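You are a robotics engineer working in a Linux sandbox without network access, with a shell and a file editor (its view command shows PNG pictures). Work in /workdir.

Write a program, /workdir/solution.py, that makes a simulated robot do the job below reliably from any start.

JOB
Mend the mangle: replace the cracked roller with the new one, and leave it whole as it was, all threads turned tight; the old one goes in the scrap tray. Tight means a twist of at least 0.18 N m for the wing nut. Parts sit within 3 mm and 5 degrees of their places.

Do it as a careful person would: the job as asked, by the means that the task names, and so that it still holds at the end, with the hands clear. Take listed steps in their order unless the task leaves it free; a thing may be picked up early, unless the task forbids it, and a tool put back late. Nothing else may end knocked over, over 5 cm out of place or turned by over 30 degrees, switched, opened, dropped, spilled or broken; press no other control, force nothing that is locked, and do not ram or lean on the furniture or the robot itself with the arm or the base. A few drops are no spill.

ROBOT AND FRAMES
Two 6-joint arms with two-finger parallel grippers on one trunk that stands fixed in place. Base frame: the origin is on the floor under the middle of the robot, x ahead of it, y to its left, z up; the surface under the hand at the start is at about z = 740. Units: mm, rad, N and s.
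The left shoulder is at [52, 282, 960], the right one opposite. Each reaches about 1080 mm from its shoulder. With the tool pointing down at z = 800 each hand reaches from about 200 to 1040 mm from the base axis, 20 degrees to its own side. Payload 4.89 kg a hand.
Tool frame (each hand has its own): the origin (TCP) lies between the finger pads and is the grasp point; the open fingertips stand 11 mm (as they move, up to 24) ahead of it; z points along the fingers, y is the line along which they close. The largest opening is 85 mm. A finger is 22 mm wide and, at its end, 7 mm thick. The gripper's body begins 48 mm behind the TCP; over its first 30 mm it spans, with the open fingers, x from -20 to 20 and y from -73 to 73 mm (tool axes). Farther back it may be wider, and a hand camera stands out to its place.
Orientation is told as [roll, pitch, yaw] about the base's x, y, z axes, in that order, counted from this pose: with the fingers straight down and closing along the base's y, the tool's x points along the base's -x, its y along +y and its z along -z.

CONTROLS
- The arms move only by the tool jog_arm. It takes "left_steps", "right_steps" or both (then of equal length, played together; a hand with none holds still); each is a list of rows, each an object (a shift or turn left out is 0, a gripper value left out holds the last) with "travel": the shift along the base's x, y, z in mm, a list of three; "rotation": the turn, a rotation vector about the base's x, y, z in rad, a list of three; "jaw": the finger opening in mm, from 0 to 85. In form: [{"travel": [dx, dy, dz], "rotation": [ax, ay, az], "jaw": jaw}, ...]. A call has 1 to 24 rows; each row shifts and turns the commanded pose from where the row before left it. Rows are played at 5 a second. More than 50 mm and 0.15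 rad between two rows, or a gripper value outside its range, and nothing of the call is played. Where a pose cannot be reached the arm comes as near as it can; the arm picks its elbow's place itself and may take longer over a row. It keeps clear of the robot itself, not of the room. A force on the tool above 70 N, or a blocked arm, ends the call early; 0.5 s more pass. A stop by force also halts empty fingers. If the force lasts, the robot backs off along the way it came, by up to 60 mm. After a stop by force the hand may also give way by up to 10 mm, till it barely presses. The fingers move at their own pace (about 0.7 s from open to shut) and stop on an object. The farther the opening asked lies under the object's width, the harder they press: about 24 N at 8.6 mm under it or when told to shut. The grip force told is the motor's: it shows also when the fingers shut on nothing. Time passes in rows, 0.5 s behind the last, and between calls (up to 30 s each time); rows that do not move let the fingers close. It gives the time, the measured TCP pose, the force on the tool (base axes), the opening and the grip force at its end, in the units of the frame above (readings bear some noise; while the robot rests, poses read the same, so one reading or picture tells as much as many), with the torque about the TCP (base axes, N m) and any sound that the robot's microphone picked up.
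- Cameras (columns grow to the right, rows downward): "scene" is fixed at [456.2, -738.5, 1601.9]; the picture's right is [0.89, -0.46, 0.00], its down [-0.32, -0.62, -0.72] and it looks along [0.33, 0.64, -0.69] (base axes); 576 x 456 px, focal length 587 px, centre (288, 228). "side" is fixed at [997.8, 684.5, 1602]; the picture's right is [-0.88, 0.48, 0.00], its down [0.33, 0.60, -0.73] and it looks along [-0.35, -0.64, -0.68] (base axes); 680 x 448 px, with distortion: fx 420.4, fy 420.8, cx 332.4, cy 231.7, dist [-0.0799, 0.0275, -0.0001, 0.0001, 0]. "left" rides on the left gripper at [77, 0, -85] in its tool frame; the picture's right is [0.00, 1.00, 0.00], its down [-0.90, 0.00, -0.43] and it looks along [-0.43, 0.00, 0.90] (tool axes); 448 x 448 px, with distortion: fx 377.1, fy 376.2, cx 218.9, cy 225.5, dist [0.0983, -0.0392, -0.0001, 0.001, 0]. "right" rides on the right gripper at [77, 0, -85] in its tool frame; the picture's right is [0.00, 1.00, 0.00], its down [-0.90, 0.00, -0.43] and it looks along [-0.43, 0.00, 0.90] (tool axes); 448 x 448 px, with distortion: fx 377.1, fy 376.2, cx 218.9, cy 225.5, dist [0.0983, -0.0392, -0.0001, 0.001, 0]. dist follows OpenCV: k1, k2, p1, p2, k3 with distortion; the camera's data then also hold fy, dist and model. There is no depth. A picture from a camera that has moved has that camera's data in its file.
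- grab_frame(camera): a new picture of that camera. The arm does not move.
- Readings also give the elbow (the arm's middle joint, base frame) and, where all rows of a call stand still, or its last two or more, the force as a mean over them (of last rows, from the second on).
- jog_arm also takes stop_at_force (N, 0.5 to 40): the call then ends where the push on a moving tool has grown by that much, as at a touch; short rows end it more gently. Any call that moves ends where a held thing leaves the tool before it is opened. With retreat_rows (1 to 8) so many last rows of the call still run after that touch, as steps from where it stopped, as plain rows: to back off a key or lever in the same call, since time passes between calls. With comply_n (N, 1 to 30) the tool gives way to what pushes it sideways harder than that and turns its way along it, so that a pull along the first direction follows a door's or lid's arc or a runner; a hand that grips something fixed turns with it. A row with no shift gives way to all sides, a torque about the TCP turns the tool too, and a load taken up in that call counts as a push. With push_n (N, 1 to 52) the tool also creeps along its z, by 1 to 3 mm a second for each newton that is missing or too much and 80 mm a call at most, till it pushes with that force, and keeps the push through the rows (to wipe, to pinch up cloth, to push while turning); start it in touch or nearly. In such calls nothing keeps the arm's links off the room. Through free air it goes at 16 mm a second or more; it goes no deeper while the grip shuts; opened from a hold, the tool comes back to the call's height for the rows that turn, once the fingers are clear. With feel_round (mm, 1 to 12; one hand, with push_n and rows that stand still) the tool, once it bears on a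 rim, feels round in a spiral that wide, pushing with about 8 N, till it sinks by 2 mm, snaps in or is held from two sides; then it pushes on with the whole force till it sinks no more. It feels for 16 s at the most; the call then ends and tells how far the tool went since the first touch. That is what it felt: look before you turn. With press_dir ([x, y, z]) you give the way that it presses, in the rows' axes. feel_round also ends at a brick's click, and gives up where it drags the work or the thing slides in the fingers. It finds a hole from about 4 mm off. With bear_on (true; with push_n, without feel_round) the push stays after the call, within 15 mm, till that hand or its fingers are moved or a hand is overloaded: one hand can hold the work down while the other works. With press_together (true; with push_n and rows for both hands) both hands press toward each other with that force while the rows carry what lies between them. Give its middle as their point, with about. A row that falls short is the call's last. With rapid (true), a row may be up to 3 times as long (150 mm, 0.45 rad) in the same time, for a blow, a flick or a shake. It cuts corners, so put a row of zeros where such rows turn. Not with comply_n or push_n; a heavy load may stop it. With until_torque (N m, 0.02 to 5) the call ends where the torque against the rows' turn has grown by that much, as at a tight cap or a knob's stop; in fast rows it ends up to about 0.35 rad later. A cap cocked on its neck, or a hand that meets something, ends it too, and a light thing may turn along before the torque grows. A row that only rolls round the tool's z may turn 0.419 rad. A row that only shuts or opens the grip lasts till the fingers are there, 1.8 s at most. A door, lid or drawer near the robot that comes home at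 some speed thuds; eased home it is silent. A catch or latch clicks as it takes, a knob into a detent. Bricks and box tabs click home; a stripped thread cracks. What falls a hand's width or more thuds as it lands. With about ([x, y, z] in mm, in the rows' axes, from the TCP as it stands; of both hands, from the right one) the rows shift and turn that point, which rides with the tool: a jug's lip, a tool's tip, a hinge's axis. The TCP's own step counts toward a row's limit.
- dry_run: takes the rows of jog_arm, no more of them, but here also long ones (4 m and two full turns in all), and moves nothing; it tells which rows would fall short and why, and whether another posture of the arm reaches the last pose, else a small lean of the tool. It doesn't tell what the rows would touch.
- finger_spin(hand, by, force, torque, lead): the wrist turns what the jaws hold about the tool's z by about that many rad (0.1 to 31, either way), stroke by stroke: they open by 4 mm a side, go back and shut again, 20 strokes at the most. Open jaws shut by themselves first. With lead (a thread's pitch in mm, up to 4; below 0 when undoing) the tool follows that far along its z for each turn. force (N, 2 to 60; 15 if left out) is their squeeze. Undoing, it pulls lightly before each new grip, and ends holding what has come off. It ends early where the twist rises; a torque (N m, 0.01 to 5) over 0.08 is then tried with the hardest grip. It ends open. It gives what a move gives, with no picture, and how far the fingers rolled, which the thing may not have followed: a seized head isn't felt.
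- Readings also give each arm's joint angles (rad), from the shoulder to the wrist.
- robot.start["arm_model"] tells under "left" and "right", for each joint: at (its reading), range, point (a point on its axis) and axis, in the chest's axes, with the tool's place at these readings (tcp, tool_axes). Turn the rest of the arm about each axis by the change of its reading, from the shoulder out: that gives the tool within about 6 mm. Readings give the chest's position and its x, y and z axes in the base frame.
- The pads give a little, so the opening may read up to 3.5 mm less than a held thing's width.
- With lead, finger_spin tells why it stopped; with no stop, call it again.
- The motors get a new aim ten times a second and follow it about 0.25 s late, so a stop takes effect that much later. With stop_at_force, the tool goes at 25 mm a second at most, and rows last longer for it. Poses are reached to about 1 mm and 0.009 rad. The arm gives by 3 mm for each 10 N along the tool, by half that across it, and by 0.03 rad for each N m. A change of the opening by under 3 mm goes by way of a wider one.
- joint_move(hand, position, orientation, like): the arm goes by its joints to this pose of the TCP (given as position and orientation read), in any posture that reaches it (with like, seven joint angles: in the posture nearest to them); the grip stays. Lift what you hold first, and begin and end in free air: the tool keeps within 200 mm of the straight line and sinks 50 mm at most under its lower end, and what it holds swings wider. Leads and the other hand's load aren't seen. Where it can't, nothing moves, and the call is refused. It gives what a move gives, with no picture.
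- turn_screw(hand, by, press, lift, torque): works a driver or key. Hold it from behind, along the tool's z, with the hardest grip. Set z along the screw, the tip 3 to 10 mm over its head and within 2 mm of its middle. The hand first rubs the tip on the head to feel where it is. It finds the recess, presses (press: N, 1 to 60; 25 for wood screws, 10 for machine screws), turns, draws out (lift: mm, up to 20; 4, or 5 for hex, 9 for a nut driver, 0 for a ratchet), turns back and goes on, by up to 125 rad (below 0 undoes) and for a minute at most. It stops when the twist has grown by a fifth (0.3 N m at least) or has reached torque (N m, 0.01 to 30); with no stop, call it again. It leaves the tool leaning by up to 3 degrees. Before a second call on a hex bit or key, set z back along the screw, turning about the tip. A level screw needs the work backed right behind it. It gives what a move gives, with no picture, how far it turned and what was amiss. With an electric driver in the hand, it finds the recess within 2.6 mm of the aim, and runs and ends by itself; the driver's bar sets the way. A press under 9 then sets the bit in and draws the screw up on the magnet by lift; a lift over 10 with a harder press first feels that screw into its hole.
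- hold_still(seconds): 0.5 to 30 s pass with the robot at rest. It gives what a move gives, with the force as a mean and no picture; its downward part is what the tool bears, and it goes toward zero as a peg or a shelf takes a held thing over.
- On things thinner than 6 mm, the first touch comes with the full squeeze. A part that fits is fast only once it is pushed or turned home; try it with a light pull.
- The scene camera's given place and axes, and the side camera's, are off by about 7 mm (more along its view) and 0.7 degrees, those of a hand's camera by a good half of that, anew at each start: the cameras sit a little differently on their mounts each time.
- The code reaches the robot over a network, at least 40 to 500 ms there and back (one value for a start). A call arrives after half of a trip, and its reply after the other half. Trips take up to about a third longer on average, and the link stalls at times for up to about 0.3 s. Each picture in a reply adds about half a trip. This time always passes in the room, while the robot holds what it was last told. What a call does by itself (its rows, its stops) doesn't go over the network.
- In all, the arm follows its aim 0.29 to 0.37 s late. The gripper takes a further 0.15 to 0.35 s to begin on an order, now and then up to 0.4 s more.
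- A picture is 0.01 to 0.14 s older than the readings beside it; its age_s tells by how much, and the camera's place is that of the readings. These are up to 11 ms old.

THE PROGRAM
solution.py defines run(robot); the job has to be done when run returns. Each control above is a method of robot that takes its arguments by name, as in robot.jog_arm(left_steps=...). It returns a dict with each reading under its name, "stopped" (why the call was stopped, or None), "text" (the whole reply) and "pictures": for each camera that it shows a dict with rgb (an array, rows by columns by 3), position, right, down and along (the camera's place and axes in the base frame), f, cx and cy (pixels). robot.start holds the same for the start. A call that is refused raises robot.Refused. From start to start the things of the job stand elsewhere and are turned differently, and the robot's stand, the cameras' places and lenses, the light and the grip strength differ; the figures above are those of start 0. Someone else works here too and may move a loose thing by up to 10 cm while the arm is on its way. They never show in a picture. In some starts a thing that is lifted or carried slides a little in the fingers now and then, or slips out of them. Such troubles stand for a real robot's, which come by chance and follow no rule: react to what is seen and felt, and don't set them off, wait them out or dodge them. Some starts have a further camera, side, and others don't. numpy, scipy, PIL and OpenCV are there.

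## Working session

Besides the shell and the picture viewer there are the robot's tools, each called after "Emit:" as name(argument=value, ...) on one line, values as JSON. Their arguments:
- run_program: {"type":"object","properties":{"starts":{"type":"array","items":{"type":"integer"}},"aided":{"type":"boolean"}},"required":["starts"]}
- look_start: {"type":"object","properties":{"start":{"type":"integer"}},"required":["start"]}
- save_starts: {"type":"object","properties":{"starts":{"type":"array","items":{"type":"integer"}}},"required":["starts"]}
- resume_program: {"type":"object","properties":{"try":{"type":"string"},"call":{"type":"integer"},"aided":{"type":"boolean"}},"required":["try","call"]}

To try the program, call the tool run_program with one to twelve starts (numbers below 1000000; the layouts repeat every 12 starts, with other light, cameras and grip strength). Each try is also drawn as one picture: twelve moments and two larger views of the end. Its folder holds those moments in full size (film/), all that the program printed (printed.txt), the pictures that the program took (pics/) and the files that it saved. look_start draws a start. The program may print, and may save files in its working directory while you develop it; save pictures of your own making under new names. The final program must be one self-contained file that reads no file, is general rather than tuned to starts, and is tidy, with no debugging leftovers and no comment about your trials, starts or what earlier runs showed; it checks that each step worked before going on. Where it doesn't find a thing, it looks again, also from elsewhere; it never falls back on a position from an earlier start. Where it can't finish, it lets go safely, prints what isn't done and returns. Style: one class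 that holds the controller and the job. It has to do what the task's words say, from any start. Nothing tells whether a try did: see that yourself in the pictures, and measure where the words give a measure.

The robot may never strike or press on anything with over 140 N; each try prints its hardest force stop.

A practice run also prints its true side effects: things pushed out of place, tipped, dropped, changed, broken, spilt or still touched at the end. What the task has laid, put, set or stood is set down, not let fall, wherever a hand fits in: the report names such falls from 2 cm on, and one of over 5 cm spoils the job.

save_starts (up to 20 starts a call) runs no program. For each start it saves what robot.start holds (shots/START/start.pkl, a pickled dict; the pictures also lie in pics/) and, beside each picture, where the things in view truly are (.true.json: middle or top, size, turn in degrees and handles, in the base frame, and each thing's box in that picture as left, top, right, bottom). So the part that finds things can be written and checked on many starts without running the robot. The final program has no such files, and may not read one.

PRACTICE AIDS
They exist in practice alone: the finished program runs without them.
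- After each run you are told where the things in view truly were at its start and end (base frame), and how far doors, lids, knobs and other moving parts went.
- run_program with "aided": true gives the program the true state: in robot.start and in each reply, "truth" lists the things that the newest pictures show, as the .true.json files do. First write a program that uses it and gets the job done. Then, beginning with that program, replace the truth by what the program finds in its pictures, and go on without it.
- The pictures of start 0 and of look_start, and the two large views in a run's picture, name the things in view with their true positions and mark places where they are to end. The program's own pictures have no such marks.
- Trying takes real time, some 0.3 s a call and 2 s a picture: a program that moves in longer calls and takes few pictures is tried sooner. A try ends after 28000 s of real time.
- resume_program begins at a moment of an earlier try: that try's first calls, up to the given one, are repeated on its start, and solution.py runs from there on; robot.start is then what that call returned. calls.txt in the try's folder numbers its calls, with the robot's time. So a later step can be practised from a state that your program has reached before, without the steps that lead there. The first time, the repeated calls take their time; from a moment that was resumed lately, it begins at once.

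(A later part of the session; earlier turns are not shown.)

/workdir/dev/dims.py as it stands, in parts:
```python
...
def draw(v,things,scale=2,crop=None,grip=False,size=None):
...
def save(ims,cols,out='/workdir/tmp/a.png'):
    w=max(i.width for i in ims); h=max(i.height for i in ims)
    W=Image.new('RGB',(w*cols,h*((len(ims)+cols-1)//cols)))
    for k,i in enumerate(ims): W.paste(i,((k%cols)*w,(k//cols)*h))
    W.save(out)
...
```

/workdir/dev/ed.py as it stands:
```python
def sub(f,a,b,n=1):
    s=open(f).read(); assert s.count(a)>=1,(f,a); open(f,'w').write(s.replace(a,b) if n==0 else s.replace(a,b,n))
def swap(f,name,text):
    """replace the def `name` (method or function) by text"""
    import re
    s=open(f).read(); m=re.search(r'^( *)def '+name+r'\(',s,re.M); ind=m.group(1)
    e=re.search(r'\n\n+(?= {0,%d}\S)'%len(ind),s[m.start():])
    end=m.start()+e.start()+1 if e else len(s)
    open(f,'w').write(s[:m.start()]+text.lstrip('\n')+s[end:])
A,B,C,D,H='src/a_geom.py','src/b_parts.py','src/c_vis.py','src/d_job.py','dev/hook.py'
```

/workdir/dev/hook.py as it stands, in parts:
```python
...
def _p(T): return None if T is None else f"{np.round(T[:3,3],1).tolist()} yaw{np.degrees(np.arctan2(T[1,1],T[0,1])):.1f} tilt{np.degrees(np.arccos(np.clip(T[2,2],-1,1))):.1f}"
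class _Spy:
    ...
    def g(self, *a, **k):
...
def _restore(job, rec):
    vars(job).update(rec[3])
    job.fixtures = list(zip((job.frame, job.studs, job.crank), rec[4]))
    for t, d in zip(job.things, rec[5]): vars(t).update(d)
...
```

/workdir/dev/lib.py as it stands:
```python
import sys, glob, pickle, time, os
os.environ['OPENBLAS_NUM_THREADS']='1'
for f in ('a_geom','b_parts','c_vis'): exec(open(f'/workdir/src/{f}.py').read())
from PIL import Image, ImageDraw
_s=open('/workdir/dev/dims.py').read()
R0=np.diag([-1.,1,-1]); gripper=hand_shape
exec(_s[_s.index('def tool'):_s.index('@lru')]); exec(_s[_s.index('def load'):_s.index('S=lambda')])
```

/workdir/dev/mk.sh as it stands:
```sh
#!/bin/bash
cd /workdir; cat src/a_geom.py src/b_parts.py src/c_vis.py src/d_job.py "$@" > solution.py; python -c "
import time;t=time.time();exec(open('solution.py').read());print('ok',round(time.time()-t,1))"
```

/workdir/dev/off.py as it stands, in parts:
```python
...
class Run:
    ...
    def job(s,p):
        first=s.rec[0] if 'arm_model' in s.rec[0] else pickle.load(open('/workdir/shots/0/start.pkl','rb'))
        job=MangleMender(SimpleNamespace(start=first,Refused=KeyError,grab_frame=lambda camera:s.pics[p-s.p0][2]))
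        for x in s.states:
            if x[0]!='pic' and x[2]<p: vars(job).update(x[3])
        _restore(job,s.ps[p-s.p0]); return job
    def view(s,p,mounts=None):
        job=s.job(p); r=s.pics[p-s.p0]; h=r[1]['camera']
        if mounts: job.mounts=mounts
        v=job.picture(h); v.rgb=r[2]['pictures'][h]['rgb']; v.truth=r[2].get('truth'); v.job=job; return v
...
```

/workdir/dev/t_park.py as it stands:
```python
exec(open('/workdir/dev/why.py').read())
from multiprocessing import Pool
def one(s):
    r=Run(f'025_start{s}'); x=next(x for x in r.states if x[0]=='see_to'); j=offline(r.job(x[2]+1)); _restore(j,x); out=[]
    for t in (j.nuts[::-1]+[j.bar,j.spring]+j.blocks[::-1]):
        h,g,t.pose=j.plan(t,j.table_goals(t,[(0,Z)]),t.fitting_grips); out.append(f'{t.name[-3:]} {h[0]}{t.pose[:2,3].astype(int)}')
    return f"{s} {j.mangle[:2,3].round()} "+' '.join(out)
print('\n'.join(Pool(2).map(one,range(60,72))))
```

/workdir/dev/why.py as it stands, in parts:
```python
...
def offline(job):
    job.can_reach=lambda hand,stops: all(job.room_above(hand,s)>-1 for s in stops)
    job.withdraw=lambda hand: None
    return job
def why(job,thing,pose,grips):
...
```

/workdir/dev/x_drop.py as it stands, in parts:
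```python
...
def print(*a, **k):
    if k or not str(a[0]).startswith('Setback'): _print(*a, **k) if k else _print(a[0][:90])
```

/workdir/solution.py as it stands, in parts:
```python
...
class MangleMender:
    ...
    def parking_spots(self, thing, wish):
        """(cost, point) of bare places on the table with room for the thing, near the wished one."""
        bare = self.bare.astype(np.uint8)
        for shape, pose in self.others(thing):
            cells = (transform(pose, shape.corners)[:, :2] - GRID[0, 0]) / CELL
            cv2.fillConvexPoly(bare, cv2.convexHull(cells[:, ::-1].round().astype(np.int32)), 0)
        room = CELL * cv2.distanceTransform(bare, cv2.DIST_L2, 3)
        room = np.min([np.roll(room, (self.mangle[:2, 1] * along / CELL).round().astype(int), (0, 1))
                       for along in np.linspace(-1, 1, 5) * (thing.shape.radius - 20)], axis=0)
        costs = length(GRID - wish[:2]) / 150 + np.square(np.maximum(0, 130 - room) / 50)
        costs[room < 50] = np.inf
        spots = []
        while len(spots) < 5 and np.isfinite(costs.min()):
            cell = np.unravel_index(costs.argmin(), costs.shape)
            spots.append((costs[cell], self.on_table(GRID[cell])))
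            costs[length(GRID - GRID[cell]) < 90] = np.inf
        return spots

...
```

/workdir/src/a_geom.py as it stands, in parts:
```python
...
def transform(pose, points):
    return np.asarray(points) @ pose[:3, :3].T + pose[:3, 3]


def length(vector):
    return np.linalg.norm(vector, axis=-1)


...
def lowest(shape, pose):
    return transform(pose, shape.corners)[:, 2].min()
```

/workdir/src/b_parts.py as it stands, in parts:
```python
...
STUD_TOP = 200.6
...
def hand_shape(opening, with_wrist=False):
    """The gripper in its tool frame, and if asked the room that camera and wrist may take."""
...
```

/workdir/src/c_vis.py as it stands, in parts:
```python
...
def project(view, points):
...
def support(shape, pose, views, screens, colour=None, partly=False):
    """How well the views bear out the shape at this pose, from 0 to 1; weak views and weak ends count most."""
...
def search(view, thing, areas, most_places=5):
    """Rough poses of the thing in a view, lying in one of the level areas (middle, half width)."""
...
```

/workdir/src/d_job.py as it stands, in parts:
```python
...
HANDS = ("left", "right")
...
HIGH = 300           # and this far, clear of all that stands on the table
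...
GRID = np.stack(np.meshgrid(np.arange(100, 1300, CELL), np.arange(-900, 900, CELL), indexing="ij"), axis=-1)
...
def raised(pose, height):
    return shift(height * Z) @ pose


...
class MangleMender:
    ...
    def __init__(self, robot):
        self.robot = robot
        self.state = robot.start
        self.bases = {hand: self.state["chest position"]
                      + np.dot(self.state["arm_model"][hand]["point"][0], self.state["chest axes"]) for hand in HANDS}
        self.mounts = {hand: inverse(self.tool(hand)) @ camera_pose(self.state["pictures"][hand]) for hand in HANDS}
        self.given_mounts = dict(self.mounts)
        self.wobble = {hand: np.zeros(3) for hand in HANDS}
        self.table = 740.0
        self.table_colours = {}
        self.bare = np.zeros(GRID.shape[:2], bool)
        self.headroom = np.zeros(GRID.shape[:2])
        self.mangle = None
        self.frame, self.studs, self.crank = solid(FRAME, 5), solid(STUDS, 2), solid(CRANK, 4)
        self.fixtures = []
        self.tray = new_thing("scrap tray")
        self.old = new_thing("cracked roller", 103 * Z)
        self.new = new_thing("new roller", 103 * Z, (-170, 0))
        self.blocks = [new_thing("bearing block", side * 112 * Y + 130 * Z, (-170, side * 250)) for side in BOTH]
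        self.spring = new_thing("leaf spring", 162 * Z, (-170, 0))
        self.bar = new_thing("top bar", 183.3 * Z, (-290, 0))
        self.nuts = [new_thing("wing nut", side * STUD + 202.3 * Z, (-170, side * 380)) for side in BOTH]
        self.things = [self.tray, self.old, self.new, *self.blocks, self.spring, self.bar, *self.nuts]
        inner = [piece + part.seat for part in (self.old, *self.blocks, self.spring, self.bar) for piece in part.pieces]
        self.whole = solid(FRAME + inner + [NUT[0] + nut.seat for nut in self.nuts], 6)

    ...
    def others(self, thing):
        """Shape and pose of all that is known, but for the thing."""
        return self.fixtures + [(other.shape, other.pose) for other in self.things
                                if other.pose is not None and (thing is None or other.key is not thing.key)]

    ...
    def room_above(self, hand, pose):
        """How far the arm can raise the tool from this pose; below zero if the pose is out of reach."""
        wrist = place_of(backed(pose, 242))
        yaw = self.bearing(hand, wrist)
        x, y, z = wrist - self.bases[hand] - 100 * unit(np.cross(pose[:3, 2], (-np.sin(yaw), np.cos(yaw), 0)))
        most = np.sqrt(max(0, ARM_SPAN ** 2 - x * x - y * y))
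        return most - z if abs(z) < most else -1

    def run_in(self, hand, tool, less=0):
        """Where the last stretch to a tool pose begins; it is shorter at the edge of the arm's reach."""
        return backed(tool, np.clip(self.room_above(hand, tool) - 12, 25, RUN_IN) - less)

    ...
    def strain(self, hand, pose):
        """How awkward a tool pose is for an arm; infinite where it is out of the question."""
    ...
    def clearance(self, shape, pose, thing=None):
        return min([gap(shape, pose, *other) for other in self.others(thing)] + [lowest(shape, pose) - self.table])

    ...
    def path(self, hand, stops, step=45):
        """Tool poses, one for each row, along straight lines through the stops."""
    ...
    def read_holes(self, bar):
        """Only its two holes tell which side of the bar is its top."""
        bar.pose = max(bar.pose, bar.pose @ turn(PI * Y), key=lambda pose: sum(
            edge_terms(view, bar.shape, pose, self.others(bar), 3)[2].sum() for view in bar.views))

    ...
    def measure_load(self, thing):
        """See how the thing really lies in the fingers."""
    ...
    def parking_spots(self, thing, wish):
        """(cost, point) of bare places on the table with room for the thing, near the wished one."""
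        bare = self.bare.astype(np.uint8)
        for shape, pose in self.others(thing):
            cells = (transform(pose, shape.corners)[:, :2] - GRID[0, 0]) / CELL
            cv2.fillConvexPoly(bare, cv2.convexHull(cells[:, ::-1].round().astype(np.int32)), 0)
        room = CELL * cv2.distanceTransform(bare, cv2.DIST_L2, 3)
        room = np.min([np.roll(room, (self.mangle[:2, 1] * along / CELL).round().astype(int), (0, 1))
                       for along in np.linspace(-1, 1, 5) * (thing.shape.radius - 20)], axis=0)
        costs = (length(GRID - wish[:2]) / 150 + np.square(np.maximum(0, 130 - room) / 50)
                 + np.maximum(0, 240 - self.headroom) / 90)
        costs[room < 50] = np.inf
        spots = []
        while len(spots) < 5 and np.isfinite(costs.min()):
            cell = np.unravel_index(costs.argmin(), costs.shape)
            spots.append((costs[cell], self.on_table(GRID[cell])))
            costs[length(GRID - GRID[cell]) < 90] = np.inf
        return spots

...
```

```bash
cd /workdir && sed -i 's/t.fitting_grips); out/t.fitting_grips if t.pieces is NUT else t.all_grips) or ("?",0,t.pose); out/' dev/t_park.py; OMP_NUM_THREADS=1 OPENBLAS_NUM_THREADS=1 python dev/t_park.py
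```

```text
60 [744.  -0.] nut r[ 580 -380] nut l[520 510] bar l[540   0] ing l[430   0] ock r[ 580 -240] ock l[490 260]
61 [794. -50.] nut r[ 630 -420] nut l[610 430] bar r[590 -60] ing r[480 -10] ock r[ 630 -300] ock l[530 300]
62 [794.  50.] nut r[ 620 -330] nut l[540 390] bar l[590  50] ing l[480  10] ock r[ 630 -200] ock l[560 280]
63 [794. -50.] nut r[ 630 -430] nut l[640 330] bar r[590 -50] ing r[480 -50] ock r[ 630 -290] ock l[630 200]
64 [744. -50.] nut r[ 580 -430] nut l[590 330] bar r[540 -50] ing r[430 -50] ock r[ 580 -290] ock l[580 200]
65 [694. 150.] nut r[ 530 -230] nut l[540 440] bar l[490 150] ing l[430 470] ock r[530 -90] ock l[580 350]
66 [794. -50.] nut r[ 630 -420] nut l[610 330] bar r[ 600 -150] ing r[480   0] ock r[ 730 -340] ock l[540 220]
67 [594. 150.] nut r[ 430 -230] nut l[440 450] bar l[390 150] ing l[280 150] ock r[ 430 -100] ock l[470 350]
68 [694. 150.] nut r[ 530 -230] nut l[450 490] bar l[490 150] ing l[380 150] ock r[ 530 -100] ock l[530 390]
69 [744. 150.] nut r[ 580 -230] nut l[530 530] bar l[540 150] ing l[430 150] ock r[ 580 -100] ock l[500 400]
70 [794. 150.] nut ?[812  37] nut l[590 550] bar l[590 150] ing l[ 630 -200] ock r[ 510 -100] ock l[590 410]
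71 [744.  50.] nut r[ 580 -330] nut l[570 430] bar l[540  50] ing l[430  50] ock r[ 580 -190] ock l[570 300]
```

```bash
cd /workdir && python - <<'E'
exec(open('dev/ed.py').read())
sub(D,'''        costs = (length(GRID - wish[:2]) / 150 + np.square(np.maximum(0, 130 - room) / 50)
                 + np.maximum(0, 240 - self.headroom) / 90)
''','''        costs = length(GRID - wish[:2]) / 150 + np.square(np.maximum(0, 130 - room) / 50)
''')
sub(D,"(-170, side * 380))","(-100, side * 350))")
sub(D,"(-170, side * 250))","(-170, side * 230))")
sub(D,"(-290, 0))","(-270, 0))")
E
OMP_NUM_THREADS=1 OPENBLAS_NUM_THREADS=1 python dev/t_park.py; cat > tmp/p.py <<'E'
exec(open('/workdir/dev/why.py').read())
for n in ('025_start70','023_start58','022_start46'):
    r=Run(n); x=next(x for x in r.states if x[0]=='see_to'); j=offline(r.job(x[2]+1)); _restore(j,x); t=j.nuts[1]
    print(j.bases,[[round(j.room_above(h,t.pose@g.pose),1) for g in t.fitting_grips] for h in HANDS], j.table+STUD_TOP+22-lowest(t.shape,t.pose))
E
python tmp/p.py; grep -h "plan wing nut" runs/025_start70/log.txt | head -2 | cut -c1-200
```

```text
60 [744.  -0.] nut r[ 640 -350] nut l[580 220] bar l[470   0] ing l[580   0] ock r[ 550 -240] ock l[470 300]
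61 [794. -50.] nut r[ 690 -400] nut l[710 330] bar r[530 -50] ing r[640 -50] ock r[ 620 -290] ock l[520 250]
62 [794.  50.] nut r[ 690 -300] nut l[570 350] bar l[520  50] ing l[630  50] ock r[ 600 -190] ock l[630 270]
63 [794. -50.] nut r[ 690 -400] nut l[690 300] bar r[530 -50] ing r[640 -50] ock r[ 610 -290] ock l[620 190]
64 [744. -50.] nut r[ 640 -400] nut l[640 300] bar r[480 -50] ing r[590 -50] ock r[ 560 -290] ock l[570 190]
65 [694. 150.] nut r[ 590 -200] nut l[590 500] bar l[420 150] ing l[530 150] ock r[500 -90] ock l[510 390]
66 [794. -50.] nut r[ 690 -400] nut l[690 310] bar r[510 -60] ing r[ 630 -110] ock r[ 570 -340] ock l[570 240]
67 [594. 150.] nut r[ 490 -200] nut l[490 500] bar l[330 150] ing l[440 150] ock r[420 -90] ock l[410 390]
68 [694. 150.] nut r[ 590 -200] nut l[550 410] bar l[420 150] ing l[530 150] ock r[510 -90] ock l[420 420]
69 [744. 150.] nut r[ 640 -200] nut l[630 560] bar l[480 150] ing l[590 150] ock r[570 -90] ock l[550 390]
70 [794. 150.] nut ?[812  37] nut l[650 520] bar l[530 150] ing l[640 150] ock r[ 610 -100] ock l[620 390]
71 [744.  50.] nut r[ 640 -300] nut l[640 400] bar l[470  50] ing l[580  50] ock r[ 550 -190] ock l[560 290]
{'left': array([ 59.88, 420.09, 960.  ]), 'right': array([  59.72, -419.91,  960.  ])} [[np.float64(55.6), np.float64(55.6)], [-1, -1]] 31.498649066820008
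{'left': array([ 60.1, 420. , 960.1]), 'right': array([  60.1, -420. ,  960.1])} [[np.float64(56.4), np.float64(56.4)], [-1, -1]] 31.499847055708187
{'left': array([ 60. , 420. , 959.9]), 'right': array([  60. , -420. ,  959.9])} [[np.float64(56.1), np.float64(56.1)], [-1, -1]] 31.503023144397275
    227s c90 p24 cpu131 plan wing nut ('left', 4, '[812.1, 37.7, 969.4] yaw0.3 tilt180.0', '->', '[620.0, -230.0, 778.3] yaw0.0 tilt180.0')
    408s c172 p29 cpu136 plan wing nut ('left', 4, '[776.0, 261.7, 969.4] yaw-178.8 tilt180.0', '->', '[620.0, 530.0, 778.3] yaw-180.0 tilt180.0')
```

```bash
cd /workdir && python - <<'E'
exec(open('dev/ed.py').read())
sub(D,"while len(spots) < 5 and","while len(spots) < 8 and")
sub(D,"costs[length(GRID - GRID[cell]) < 90] = np.inf","costs[length(GRID - GRID[cell]) < 70 + 20 * len(spots)] = np.inf")
E
export OMP_NUM_THREADS=1 OPENBLAS_NUM_THREADS=1; python dev/t_park.py | tail -3; dev/mk.sh dev/hook.py; (nohup python -u dev/t_chain.py 40 7 3 > tmp/chain.txt 2>&1 &)
```

```text
69 [744. 150.] nut r[ 640 -200] nut l[630 560] bar l[480 150] ing l[590 150] ock r[570 -90] ock l[550 390]
70 [794. 150.] nut ?[812  37] nut l[650 520] bar l[530 150] ing l[640 150] ock r[ 610 -100] ock l[620 390]
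71 [744.  50.] nut r[ 640 -300] nut l[640 400] bar l[470  50] ing l[580  50] ock r[ 550 -190] ock l[560 290]
ok 0.8
```

```bash
cd /workdir && cat > tmp/p.py <<'E'
exec(open('/workdir/dev/why.py').read())
r=Run('025_start70'); x=next(x for x in r.states if x[0]=='see_to'); j=offline(r.job(x[2]+1)); _restore(j,x); t=j.nuts[1]
print([(round(c,1),p[:2]) for c,p in j.parking_spots(t,transform(j.mangle,(*t.parking,0)))])
for g in t.fitting_grips:
    tool=t.pose@g.pose; ahead=j.run_in('left',tool); above=raised(ahead,max(0,min(j.table+HIGH-ahead[2,3],j.room_above('left',ahead))))
    print(j.strain('left',tool),[j.room_above('left',s) for s in (tool,ahead,above)],j.clearance(hand_shape(4,True),tool,t),[round(j.clearance(hand_shape(26,True),s,t),1) for s in j.path('left',[tool,ahead,above],20)])
print([(x.name,_p(x.pose)) for x in j.things[:3]])
E
python tmp/p.py
```

```text
[(np.float64(0.0), array([ 690., -200.])), (np.float64(0.6), array([ 690., -290.])), (np.float64(0.6), array([ 680., -110.])), (np.float64(0.6), array([ 600., -220.])), (np.float64(1.3), array([ 610., -370.])), (np.float64(1.3), array([560., -60.])), (np.float64(1.3), array([ 780., -200.])), (np.float64(1.5), array([ 780., -410.]))]
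0.6638894225860024 [np.float64(55.63842850336147), np.float64(12.002062177644461), -1] 4.900000002799999 [np.float64(10.0), np.float64(19.9), 60.0, 60.0, 60.0]
0.6950066044192161 [np.float64(55.63842850336147), np.float64(12.002062177644461), -1] 4.900000002799999 [np.float64(10.0), np.float64(19.9), 60.0, 60.0, 60.0]
[('scrap tray', '[924.9, -160.1, 739.2] yaw90.0 tilt2.5'), ('cracked roller', '[794.0, 149.7, 842.8] yaw90.0 tilt0.0'), ('new roller', '[880.9, 469.5, 761.3] yaw179.3 tilt2.9')]
```

```bash
cd /workdir && pkill -f t_chain; sed -i 's/job.room_above(hand,s)>-1/job.room_above(hand,raised(s,-.5))>-1/' dev/why.py; export OMP_NUM_THREADS=1 OPENBLAS_NUM_THREADS=1; python dev/t_park.py | tail -2
(nohup python -u dev/t_chain.py 40 7 3 5 6 > tmp/chain.txt 2>&1 &)
```

```text
70 [794. 150.] nut l[ 690 -200] nut l[650 520] bar l[530 150] ing l[640 150] ock l[610 -90] ock l[620 390]
71 [744.  50.] nut r[ 640 -300] nut l[640 400] bar l[470  50] ing l[580  50] ock r[ 550 -190] ock l[560 290]
```

Emit:
run_program(starts=[72,73,74,75,76,77,78,79,80,81,82,83])

```text
start 72: the program ran to its end; ended at 1690 s after 754 calls; force stops 0; side effects: none; picture: runs/026_start72/film.png
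truly, at the start (base frame, mm): new roller middle [727.0, 363.0, 765.0], turned 6.0 degrees; bearing block middle [744.0, 112.0, 870.0], turned -90.0 degrees; bearing block middle [744.0, -112.0, 870.0], turned -90.0 degrees; top bar middle [744.0, 0.0, 923.0], turned -90.0 degrees; wing nut middle [726.0, 112.0, 942.0], turned -90.0 degrees; wing nut middle [762.0, -112.0, 942.0], turned -90.0 degrees; cracked roller middle [744.0, 0.0, 843.0], turned -90.0 degrees; scrap top [874.0, -310.0, 744.0], turned -90.0 degrees
truly, at the end (base frame, mm): new roller middle [745.0, 0.0, 842.0], turned -90.0 degrees; bearing block middle [745.0, 112.0, 869.0], turned -90.0 degrees; bearing block middle [745.0, -112.0, 869.0], turned -90.0 degrees; leaf spring middle [744.0, 0.0, 901.0], turned -90.0 degrees; top bar middle [745.0, 1.0, 923.0], turned -90.0 degrees; wing nut middle [726.0, 112.0, 942.0], turned 29.0 degrees; wing nut middle [762.0, -112.0, 942.0], turned -114.0 degrees; cracked roller middle [878.0, -310.0, 765.0], turned -90.0 degrees; scrap top [874.0, -310.0, 744.0], turned -90.0 degrees
truly, parts that move: mangle crank turns from 0 (shut) to 360 (open) degrees: 0 at the start, 0 to 0 on the way, 0 at the end
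Setback: the wing nut slipped.
The mangle is mended.

start 73: the program ran to its end; ended at 1690 s after 792 calls; force stops 0; side effects: none; picture: runs/026_start73/film.png
truly, at the start (base frame, mm): new roller middle [749.0, 163.0, 761.0], turned -20.0 degrees; bearing block middle [794.0, 62.0, 870.0], turned -90.0 degrees; bearing block middle [794.0, -162.0, 870.0], turned -90.0 degrees; leaf spring middle [794.0, -50.0, 902.0], turned -90.0 degrees; top bar middle [794.0, -50.0, 923.0], turned -90.0 degrees; wing nut middle [776.0, 62.0, 942.0], turned -90.0 degrees; wing nut middle [812.0, -162.0, 942.0], turned -90.0 degrees; cracked roller middle [794.0, -50.0, 843.0], turned -90.0 degrees; scrap top [924.0, -360.0, 744.0], turned -90.0 degrees
truly, at the end (base frame, mm): new roller middle [795.0, -51.0, 842.0], turned -90.0 degrees; bearing block middle [793.0, 62.0, 869.0], turned -90.0 degrees; bearing block middle [794.0, -161.0, 869.0], turned -90.0 degrees; leaf spring middle [793.0, -51.0, 901.0], turned -90.0 degrees; top bar middle [794.0, -49.0, 923.0], turned -90.0 degrees; wing nut middle [776.0, 62.0, 942.0], turned 35.0 degrees; wing nut middle [812.0, -162.0, 942.0], turned -131.0 degrees; cracked roller middle [923.0, -358.0, 765.0], turned -90.0 degrees; scrap top [924.0, -360.0, 744.0], turned -90.0 degrees
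truly, parts that move: mangle crank turns from 0 (shut) to 360 (open) degrees: 0 at the start, 0 to 0 on the way, 0 at the end
Setback: the bearing block slipped.
Setback: the bearing block slipped.
Setback: the top bar slipped.
The mangle is mended.

start 74: the program ran to its end; ended at 1818 s after 777 calls; force stops 0; side effects: none; picture: runs/026_start74/film.png
truly, at the start (base frame, mm): new roller middle [718.0, 373.0, 761.0], turned 105.0 degrees; bearing block middle [794.0, 162.0, 870.0], turned -90.0 degrees; bearing block middle [794.0, -62.0, 870.0], turned -90.0 degrees; leaf spring middle [794.0, 50.0, 902.0], turned -90.0 degrees; top bar middle [794.0, 50.0, 923.0], turned -90.0 degrees; wing nut middle [776.0, 162.0, 942.0], turned -90.0 degrees; wing nut middle [812.0, -62.0, 942.0], turned -90.0 degrees; cracked roller middle [794.0, 50.0, 843.0], turned -90.0 degrees; scrap top [924.0, -260.0, 744.0], turned -90.0 degrees
truly, at the end (base frame, mm): new roller middle [795.0, 52.0, 842.0], turned 90.0 degrees; bearing block middle [794.0, 163.0, 869.0], turned -90.0 degrees; bearing block middle [794.0, -63.0, 869.0], turned -90.0 degrees; leaf spring middle [794.0, 52.0, 901.0], turned -90.0 degrees; top bar middle [794.0, 49.0, 923.0], turned -90.0 degrees; wing nut middle [776.0, 162.0, 942.0], turned 44.0 degrees; wing nut middle [812.0, -62.0, 942.0], turned -106.0 degrees; cracked roller middle [924.0, -260.0, 765.0], turned -90.0 degrees; scrap top [924.0, -260.0, 744.0], turned -90.0 degrees
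truly, parts that move: mangle crank turns from 0 (shut) to 360 (open) degrees: 0 at the start, 0 to 0 on the way, 0 at the end
Setback: the wing nut did not catch its thread.
Setback: the wing nut did not catch its thread.
The mangle is mended.

start 75: the program ran to its end; ended at 1386 s after 691 calls; force stops 0; side effects: none; picture: runs/026_start75/film.png
truly, at the start (base frame, mm): new roller middle [1000.0, 303.0, 765.0], turned -24.0 degrees; bearing block middle [794.0, 62.0, 870.0], turned -90.0 degrees; bearing block middle [794.0, -162.0, 870.0], turned -90.0 degrees; leaf spring middle [794.0, -50.0, 902.0], turned -90.0 degrees; top bar middle [794.0, -50.0, 923.0], turned -90.0 degrees; wing nut middle [776.0, 62.0, 942.0], turned -90.0 degrees; wing nut middle [812.0, -162.0, 942.0], turned -90.0 degrees; cracked roller middle [794.0, -50.0, 843.0], turned -90.0 degrees; scrap top [924.0, -360.0, 744.0], turned -90.0 degrees
truly, at the end (base frame, mm): new roller middle [794.0, -51.0, 842.0], turned -90.0 degrees; bearing block middle [795.0, -162.0, 869.0], turned -90.0 degrees; leaf spring middle [795.0, -51.0, 901.0], turned -90.0 degrees; top bar middle [794.0, -50.0, 923.0], turned -90.0 degrees; wing nut middle [776.0, 62.0, 942.0], turned 35.0 degrees; wing nut middle [812.0, -162.0, 942.0], turned -115.0 degrees; cracked roller middle [927.0, -358.0, 765.0], turned -90.0 degrees; scrap top [924.0, -360.0, 744.0], turned -90.0 degrees
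truly, parts that move: mangle crank turns from 0 (shut) to 360 (open) degrees: 0 at the start, 0 to 0 on the way, 0 at the end
The mangle is mended.

start 76: the program ran to its end; ended at 1277 s after 616 calls; force stops 0; side effects: none; picture: runs/026_start76/film.png
truly, at the start (base frame, mm): new roller middle [941.0, 333.0, 761.0], turned -80.0 degrees; bearing block middle [744.0, 62.0, 870.0], turned -90.0 degrees; bearing block middle [744.0, -162.0, 870.0], turned -90.0 degrees; leaf spring middle [744.0, -50.0, 902.0], turned -90.0 degrees; top bar middle [744.0, -50.0, 923.0], turned -90.0 degrees; wing nut middle [726.0, 62.0, 942.0], turned -90.0 degrees; wing nut middle [762.0, -162.0, 942.0], turned -90.0 degrees; cracked roller middle [744.0, -50.0, 843.0], turned -90.0 degrees; scrap top [874.0, -360.0, 744.0], turned -90.0 degrees
truly, at the end (base frame, mm): new roller middle [941.0, 333.0, 761.0], turned -80.0 degrees; bearing block middle [562.0, -289.0, 759.0], turned -90.0 degrees; leaf spring middle [590.0, -47.0, 753.0], turned -90.0 degrees; top bar middle [480.0, -48.0, 748.0], turned -90.0 degrees; wing nut middle [640.0, 301.0, 751.0], turned -90.0 degrees; wing nut middle [640.0, -401.0, 751.0], turned 90.0 degrees; cracked roller middle [873.0, -359.0, 765.0], turned -90.0 degrees; scrap top [874.0, -360.0, 744.0], turned -90.0 degrees
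truly, parts that move: mangle crank turns from 0 (shut) to 360 (open) degrees: 0 at the start, 0 to 0 on the way, 0 at the end
Setback: there is no way to take hold of the new roller.
Setback: there is no way to take hold of the new roller.
Setback: there is no way to take hold of the new roller.
Setback: there is no way to take hold of the new roller.
Setback: there is no way to take hold of the new roller.
Setback: there is no way to take hold of the new roller.
Setback: there is no way to take hold of the new roller.
Setback: there is no way to take hold of the new roller.
Setback: there is no way to take hold of the new roller.
Setback: there is no way to take hold of the new roller.
Setback: there is no way to take hold of the new roller.
Setback: there is no way to take hold of the new roller.
Setback: there is no way to take hold of the new roller.
Setback: there is no way to take hold of the new roller.
Stopped: the new roller would not go where it should. Not done: fit the new roller; fit the bearing block; fit the bearing block; fit the leaf spring; fit the top bar; screw on the wing nut; screw on the wing nut; check the scrap tray.

start 77: the program ran to its end; ended at 1431 s after 700 calls; force stops 0; side effects: none; picture: runs/026_start77/film.png
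truly, at the start (base frame, mm): new roller middle [850.0, 205.0, 761.0], turned -111.0 degrees; bearing block middle [694.0, 262.0, 870.0], turned -90.0 degrees; bearing block middle [694.0, 38.0, 870.0], turned -90.0 degrees; leaf spring middle [694.0, 150.0, 902.0], turned -90.0 degrees; top bar middle [694.0, 150.0, 923.0], turned -90.0 degrees; wing nut middle [676.0, 262.0, 942.0], turned -90.0 degrees; wing nut middle [712.0, 38.0, 942.0], turned -90.0 degrees; cracked roller middle [694.0, 150.0, 843.0], turned -90.0 degrees; scrap top [824.0, -160.0, 744.0], turned -90.0 degrees
truly, at the end (base frame, mm): new roller middle [694.0, 151.0, 843.0], turned -90.0 degrees; bearing block middle [694.0, 262.0, 870.0], turned -90.0 degrees; bearing block middle [694.0, 39.0, 870.0], turned -90.0 degrees; leaf spring middle [695.0, 150.0, 902.0], turned -90.0 degrees; top bar middle [695.0, 150.0, 923.0], turned -90.0 degrees; wing nut middle [676.0, 262.0, 942.0], turned 52.0 degrees; wing nut middle [712.0, 38.0, 942.0], turned -100.0 degrees; cracked roller middle [822.0, -160.0, 765.0], turned -90.0 degrees; scrap top [824.0, -160.0, 744.0], turned -90.0 degrees
truly, parts that move: mangle crank turns from 0 (shut) to 360 (open) degrees: 0 at the start, 0 to 0 on the way, 0 at the end
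Setback: the leaf spring is no longer where it was.
The mangle is mended.

start 78: the program ran to its end; ended at 1979 s after 1069 calls; force stops 0; side effects: none; picture: runs/026_start78/film.png
truly, at the start (base frame, mm): new roller middle [724.0, 155.0, 761.0], turned 35.0 degrees; bearing block middle [794.0, 62.0, 870.0], turned -90.0 degrees; bearing block middle [794.0, -162.0, 870.0], turned -90.0 degrees; leaf spring middle [794.0, -50.0, 902.0], turned -90.0 degrees; top bar middle [794.0, -50.0, 923.0], turned -90.0 degrees; wing nut middle [776.0, 62.0, 942.0], turned -90.0 degrees; wing nut middle [812.0, -162.0, 942.0], turned -90.0 degrees; cracked roller middle [794.0, -50.0, 843.0], turned -90.0 degrees; scrap top [924.0, -360.0, 744.0], turned -90.0 degrees
truly, at the end (base frame, mm): new roller middle [793.0, -51.0, 842.0], turned 90.0 degrees; bearing block middle [795.0, 62.0, 869.0], turned -90.0 degrees; bearing block middle [795.0, -162.0, 869.0], turned -90.0 degrees; leaf spring middle [794.0, -51.0, 901.0], turned -90.0 degrees; top bar middle [794.0, -49.0, 923.0], turned -90.0 degrees; wing nut middle [776.0, 62.0, 942.0], turned 20.0 degrees; wing nut middle [812.0, -162.0, 942.0], turned -116.0 degrees; cracked roller middle [926.0, -359.0, 765.0], turned -91.0 degrees; scrap top [924.0, -360.0, 744.0], turned -90.0 degrees
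truly, parts that move: mangle crank turns from 0 (shut) to 360 (open) degrees: 0 at the start, 0 to 0 on the way, 0 at the end
Setback: the wing nut slipped.
Setback: the bearing block slipped.
Setback: the bearing block slipped.
Setback: the grip on the wing nut missed.
Setback: the wing nut slipped.
Setback: something is in the way under the wing nut.
The mangle is mended.

start 79: the program ran to its end; ended at 1796 s after 786 calls; force stops 0; side effects: none; picture: runs/026_start79/film.png
truly, at the start (base frame, mm): new roller middle [754.0, 267.0, 761.0], turned 60.0 degrees; bearing block middle [594.0, 262.0, 870.0], turned -90.0 degrees; bearing block middle [594.0, 38.0, 870.0], turned -90.0 degrees; leaf spring middle [594.0, 150.0, 902.0], turned -90.0 degrees; top bar middle [594.0, 150.0, 923.0], turned -90.0 degrees; wing nut middle [576.0, 262.0, 942.0], turned -90.0 degrees; wing nut middle [612.0, 38.0, 942.0], turned -90.0 degrees; cracked roller middle [594.0, 150.0, 843.0], turned -90.0 degrees; scrap top [724.0, -160.0, 744.0], turned -90.0 degrees
truly, at the end (base frame, mm): new roller middle [595.0, 149.0, 842.0], turned 90.0 degrees; bearing block middle [595.0, 262.0, 869.0], turned -90.0 degrees; bearing block middle [595.0, 38.0, 869.0], turned -90.0 degrees; leaf spring middle [594.0, 151.0, 901.0], turned -90.0 degrees; top bar middle [594.0, 150.0, 923.0], turned -90.0 degrees; wing nut middle [576.0, 262.0, 942.0], turned 52.0 degrees; wing nut middle [612.0, 38.0, 942.0], turned -149.0 degrees; cracked roller middle [722.0, -159.0, 765.0], turned -90.0 degrees; scrap top [724.0, -160.0, 744.0], turned -90.0 degrees
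truly, parts that move: mangle crank turns from 0 (shut) to 360 (open) degrees: 0 at the start, 0 to 0 on the way, 0 at the end
Setback: the wing nut did not catch its thread.
The mangle is mended.

start 80: the program ran to its end; ended at 1368 s after 699 calls; force stops 0; side effects: none; picture: runs/026_start80/film.png
truly, at the start (base frame, mm): new roller middle [692.0, 486.0, 761.0], turned -32.0 degrees; bearing block middle [694.0, 262.0, 870.0], turned -90.0 degrees; bearing block middle [694.0, 38.0, 870.0], turned -90.0 degrees; leaf spring middle [694.0, 150.0, 902.0], turned -90.0 degrees; top bar middle [694.0, 150.0, 923.0], turned -90.0 degrees; wing nut middle [676.0, 262.0, 942.0], turned -90.0 degrees; wing nut middle [712.0, 38.0, 942.0], turned -90.0 degrees; cracked roller middle [694.0, 150.0, 843.0], turned -90.0 degrees; scrap top [824.0, -160.0, 744.0], turned -90.0 degrees
truly, at the end (base frame, mm): new roller middle [693.0, 151.0, 843.0], turned -90.0 degrees; bearing block middle [694.0, 262.0, 870.0], turned -90.0 degrees; bearing block middle [694.0, 38.0, 870.0], turned -90.0 degrees; leaf spring middle [695.0, 150.0, 902.0], turned -90.0 degrees; top bar middle [694.0, 150.0, 923.0], turned -90.0 degrees; wing nut middle [676.0, 262.0, 942.0], turned 56.0 degrees; wing nut middle [712.0, 38.0, 942.0], turned -101.0 degrees; cracked roller middle [823.0, -161.0, 765.0], turned -90.0 degrees; scrap top [824.0, -160.0, 744.0], turned -90.0 degrees
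truly, parts that move: mangle crank turns from 0 (shut) to 360 (open) degrees: 0 at the start, 0 to 0 on the way, 0 at the end
The mangle is mended.

start 81: the program ran to its end; ended at 1720 s after 754 calls; force stops 0; side effects: none; picture: runs/026_start81/film.png
truly, at the start (base frame, mm): new roller middle [776.0, 452.0, 764.0], turned -166.0 degrees; bearing block middle [744.0, 262.0, 870.0], turned -90.0 degrees; bearing block middle [744.0, 38.0, 870.0], turned -90.0 degrees; leaf spring middle [744.0, 150.0, 902.0], turned -90.0 degrees; top bar middle [744.0, 150.0, 923.0], turned -90.0 degrees; wing nut middle [726.0, 262.0, 942.0], turned -90.0 degrees; wing nut middle [762.0, 38.0, 942.0], turned -90.0 degrees; cracked roller middle [744.0, 150.0, 843.0], turned -90.0 degrees; scrap top [874.0, -160.0, 744.0], turned -90.0 degrees
truly, at the end (base frame, mm): new roller middle [744.0, 151.0, 842.0], turned 90.0 degrees; bearing block middle [745.0, 262.0, 869.0], turned -90.0 degrees; bearing block middle [745.0, 38.0, 869.0], turned -90.0 degrees; leaf spring middle [745.0, 151.0, 901.0], turned -90.0 degrees; top bar middle [744.0, 149.0, 923.0], turned -90.0 degrees; wing nut middle [726.0, 262.0, 942.0], turned 55.0 degrees; wing nut middle [762.0, 38.0, 942.0], turned -99.0 degrees; cracked roller middle [878.0, -161.0, 765.0], turned -90.0 degrees; scrap top [874.0, -160.0, 744.0], turned -90.0 degrees
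truly, parts that move: mangle crank turns from 0 (shut) to 360 (open) degrees: 0 at the start, 0 to 0 on the way, 0 at the end
Setback: the top bar slipped.
Setback: the new roller is no longer where it was.
Setback: the bearing block slipped.
The mangle is mended.

start 82: the program ran to its end; ended at 1452 s after 772 calls; force stops 0; side effects: none; picture: runs/026_start82/film.png
truly, at the start (base frame, mm): new roller middle [880.0, 469.0, 764.0], turned 0.0 degrees; bearing block middle [794.0, 262.0, 870.0], turned -90.0 degrees; bearing block middle [794.0, 38.0, 870.0], turned -90.0 degrees; leaf spring middle [794.0, 150.0, 902.0], turned -90.0 degrees; top bar middle [794.0, 150.0, 923.0], turned -90.0 degrees; wing nut middle [776.0, 262.0, 942.0], turned -90.0 degrees; wing nut middle [812.0, 38.0, 942.0], turned -90.0 degrees; cracked roller middle [794.0, 150.0, 843.0], turned -90.0 degrees; scrap top [924.0, -160.0, 744.0], turned -90.0 degrees
truly, at the end (base frame, mm): new roller middle [794.0, 150.0, 842.0], turned -90.0 degrees; bearing block middle [795.0, 263.0, 869.0], turned -90.0 degrees; bearing block middle [794.0, 39.0, 869.0], turned -90.0 degrees; top bar middle [794.0, 150.0, 923.0], turned -90.0 degrees; wing nut middle [776.0, 262.0, 942.0], turned 55.0 degrees; wing nut middle [812.0, 38.0, 942.0], turned 38.0 degrees; cracked roller middle [926.0, -163.0, 764.0], turned -89.0 degrees; scrap top [924.0, -160.0, 744.0], turned -90.0 degrees
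truly, parts that move: mangle crank turns from 0 (shut) to 360 (open) degrees: 0 at the start, 0 to 0 on the way, 0 at the end
Setback: the leaf spring slipped.
Setback: the wing nut slipped.
Setback: the grip on the wing nut missed.
The mangle is mended.

start 83: the program ran to its end; ended at 1371 s after 707 calls; force stops 0; side effects: none; picture: runs/026_start83/film.png
truly, at the start (base frame, mm): new roller middle [817.0, 290.0, 760.0], turned 93.0 degrees; bearing block middle [744.0, 162.0, 870.0], turned -90.0 degrees; bearing block middle [744.0, -62.0, 870.0], turned -90.0 degrees; leaf spring middle [744.0, 50.0, 902.0], turned -90.0 degrees; top bar middle [744.0, 50.0, 923.0], turned -90.0 degrees; wing nut middle [726.0, 162.0, 942.0], turned -90.0 degrees; wing nut middle [762.0, -62.0, 942.0], turned -90.0 degrees; cracked roller middle [744.0, 50.0, 843.0], turned -90.0 degrees; scrap top [874.0, -260.0, 744.0], turned -90.0 degrees
truly, at the end (base frame, mm): new roller middle [744.0, 49.0, 842.0], turned 90.0 degrees; bearing block middle [745.0, 162.0, 869.0], turned -90.0 degrees; bearing block middle [745.0, -62.0, 869.0], turned -90.0 degrees; leaf spring middle [743.0, 51.0, 901.0], turned -90.0 degrees; top bar middle [744.0, 50.0, 923.0], turned -90.0 degrees; wing nut middle [726.0, 162.0, 942.0], turned 44.0 degrees; wing nut middle [762.0, -62.0, 942.0], turned -123.0 degrees; cracked roller middle [872.0, -260.0, 765.0], turned -90.0 degrees; scrap top [874.0, -260.0, 744.0], turned -90.0 degrees
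truly, parts that move: mangle crank turns from 0 (shut) to 360 (open) degrees: 0 at the start, 0 to 0 on the way, 0 at the end
Setback: the bearing block is no longer where it was.
The mangle is mended.
```

```bash
cd /workdir; cp -r src tmp/src_026; cut -c1-130 tmp/chain.txt; W=160 dev/lg 026_start76 "see_to new roller" 0 9; for s in 74 79; do echo --$s; W=170 dev/lg 026_start$s "did not catch" 5 2 2 | grep -v rank; done
```

```text
wing nut 39 of 40 grips Counter({4: 16, 3: 9, 2: 9, 1: 5}) max s 101
    False 1 38 [47. 73.] [841.1, 122.5, 761.5] yaw-120.0 tilt97.0 [] 19s
bearing block 40 of 40 grips Counter({2: 21, 3: 9, 1: 8, 4: 2}) max s 220
leaf spring 37 of 40 grips Counter({3: 28, 1: 6, 2: 2, 4: 1}) max s 6
    False 7 39 [-21. -60.] [772.7, -110.5, 766.2] yaw50.0 tilt98.0 [] 4s
    False 15 24 [212. 160.] [956.1, 160.5, 752.9] yaw-118.0 tilt0.0 [] 0s
    False 36 38 [-13.   1.] [780.8, 51.1, 767.4] yaw-126.0 tilt180.0 [] 6s
top bar 38 of 40 grips Counter({3: 31, 1: 5, 4: 1, 2: 1}) max s 9
    False 15 24 [212. 160.] [956.1, 160.5, 747.9] yaw-118.0 tilt0.0 [] 0s
    False 30 24 [271.  36.] [1014.5, 36.5, 766.7] yaw162.0 tilt90.0 [] 4s
== 695s c345 p50 see_to new roller put_in
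rank p51 1 []
rank p51 1 [(0.44, [1171, -54, 761], 0), (0.4, [1173, -53, 759], 1), (0.39, [1151, -66, 759], 2)]
rank p52 2 []
rank p53 1 [(0.48, [1116, -65, 762], 3), (0.48, [1200, -42, 760], 4), (0.47, [1117, -65, 760], 3)]
rank p54 2 [(0.37, [1115, -48, 762], 2), (0.34, [1125, -57, 758], 5), (0.33, [1126, -65, 757], 3)]
rank p55 2 [(0.42, [1200, -55, 771], 7), (0.37, [1177, -57, 788], 13), (0.36, [1179, -56, 784], 14)]
rank p56 3 [(0.36, [1195, -54, 779], 5), (0.34, [1192, -56, 782], 6), (0.32, [1190, -57, 784], 2)]
rank p57 1 [(0.46, [1048, -21, 759], 5), (0.44, [1047, 8, 760], 1), (0.41, [1026, -58, 760], 1)]
rank p58 2 [(0.35, [1028, 4, 761], 4), (0.34, [1028, 3, 764], 5), (0.33, [1048, -22, 760], 5)]
--74
1190s c526 p84 close_in wing nut [569.8, 350.7, 751.1] yaw89.9 tilt0.0 
1192s c527 p84 lift wing nut [568.4, 350.3, 757.6] yaw89.6 tilt0.4 
1205s c533 p86 measure_load wing nut [779.5, 164.2, 964.5] yaw-99.7 tilt8.4  sup 0.28
stop 538 left stopped in row 4 (left hand): it sank and bears again, or is held from two sides; the comm [] [775.7, 159.4, 976.7] op 4.0 F [-0.9, -1.1, -0.2]
1228s c538 p86 lower_into_seat wing nut [777.4, 167.7, 948.1] yaw-99.6 tilt1.5 
SETBACK 1235s c540 p86 catch_thread wing nut the wing nut did not catch its thread
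1237s c541 p86 lift wing nut [774.4, 156.3, 961.4] yaw80.4 tilt1.5 
1241s c543 p86 plan wing nut ('left', 4, '[776.2, 164.5, 989.9] yaw-9.7 tilt173.0', '->', '[610.2, 229.2, 794.4] yaw-0.1 tilt171.6')
--
1516s c657 p96 close_in wing nut [690.6, -300.5, 751.1] yaw89.9 tilt0.0 
1517s c658 p96 lift wing nut [690.8, -300.0, 758.7] yaw89.9 tilt0.2 
1527s c663 p98 measure_load wing nut [813.1, -64.0, 965.5] yaw106.2 tilt10.1  sup 0.61
stop 669 right stopped in row 4 (right hand): it sank and bears again, or is held from two sides; the com [] [814.5, -66.7, 976.6] op 3.9 F [-1.6, -1.0, 0.5]
1553s c669 p98 lower_into_seat wing nut [814.2, -63.6, 947.6] yaw105.1 tilt0.9 
SETBACK 1561s c671 p98 catch_thread wing nut the wing nut did not catch its thread
1566s c673 p98 lift wing nut [809.6, -59.9, 961.1] yaw-74.8 tilt0.7 
1566s c674 p98 plan wing nut ('right', 4, '[809.3, -56.7, 990.0] yaw14.8 tilt170.7', '->', '[678.7, -186.7, 795.0] yaw29.5 tilt170.0')
--79
1480s c659 p102 confirm wing nut [489.9, -199.9, 751.1] yaw89.9 tilt0.0  sup 0.80
1484s c661 p102 close_in wing nut [489.9, -199.9, 751.1] yaw89.9 tilt0.0 
1485s c662 p102 lift wing nut [489.9, -200.7, 757.8] yaw89.8 tilt0.3 
1495s c667 p104 measure_load wing nut [611.9, 37.5, 963.7] yaw118.8 tilt18.1  sup 0.48
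1525s c673 p104 lower_into_seat wing nut [614.2, 44.2, 944.2] yaw118.3 tilt0.8 
SETBACK 1532s c675 p104 catch_thread wing nut the wing nut did not catch its thread
1537s c677 p104 lift wing nut [609.8, 31.9, 962.1] yaw-62.1 tilt1.0 
1537s c678 p104 plan wing nut ('right', 4, '[606.1, 38.9, 990.1] yaw27.9 tilt160.8', '->', '[476.3, -83.5, 794.2] yaw29.9 tilt161.8')
```

```bash
cd /workdir && W=150 dev/lg 026_start76 "locate new roller" 2 0 2; cat > tmp/p.py <<'E'
exec(open('/workdir/dev/off.py').read())
ims=[]
for name,p in (('026_start74',86),('026_start74',98),('026_start79',104),('026_start75',0)):
    r=Run(name); import re
    L=[l for l in open(r.dir+'/log.txt') if 'measure_load wing' in l]; p=p or int(re.search(r' p(\d+)',L[0])[1])
    V=[r.view(q) for q in (p-1,p)]; j=V[-1].job; t=next(x for x in j.things if x.hand); q0=t.pose.copy()
    j.watch=lambda *a:[V[0]]; j.picture=lambda h:V[1]; j.measure_load(t); q=t.pose
    print(_p(q),[round(support(t.shape,x,V,j.others(t),t.colour,partly=True),2) for x in (q0,q)])
    for v in V:
        u,w=(project(v,q[:3,3])*4).astype(int); ims.append(draw(v,[(t.shape,q)],4).crop((u-160,w-160,u+160,w+160)))
save(ims,4)
E
python tmp/p.py
```

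```text
rank p97 1 [(0.73, [878, -360, 740], 3), (0.57, [874, -359, 740], 4)]
rank p98 1 [(0.9, [873, -360, 766], 0), (0.9, [873, -360, 766], 0)]
1036s c508 p98 locate new roller [873.7, -359.6, 764.6] yaw-90.3 tilt0.1  sup 0.90
--
rank p99 1 [(0.94, [875, -358, 760], 1), (0.62, [875, -358, 760], 2), (0.46, [1005, -205, 758], 2)]
rank p100 2 [(0.95, [875, -358, 761], 3), (0.79, [875, -358, 760], 6), (0.64, [876, -357, 757], 2)]
1054s c515 p100 locate new roller [875.0, -357.9, 760.3] yaw-90.6 tilt0.0  sup 0.09
[779.5, 164.2, 964.5] yaw-99.7 tilt8.4 [np.float64(0.57), np.float64(0.65)]
[813.1, -64.0, 965.5] yaw106.2 tilt10.1 [np.float64(0.57), np.float64(0.68)]
[611.9, 37.5, 963.7] yaw118.8 tilt18.1 [np.float64(0.52), np.float64(0.67)]
[775.5, 62.3, 966.0] yaw-107.4 tilt0.5 [np.float64(0.69), np.float64(0.68)]
```

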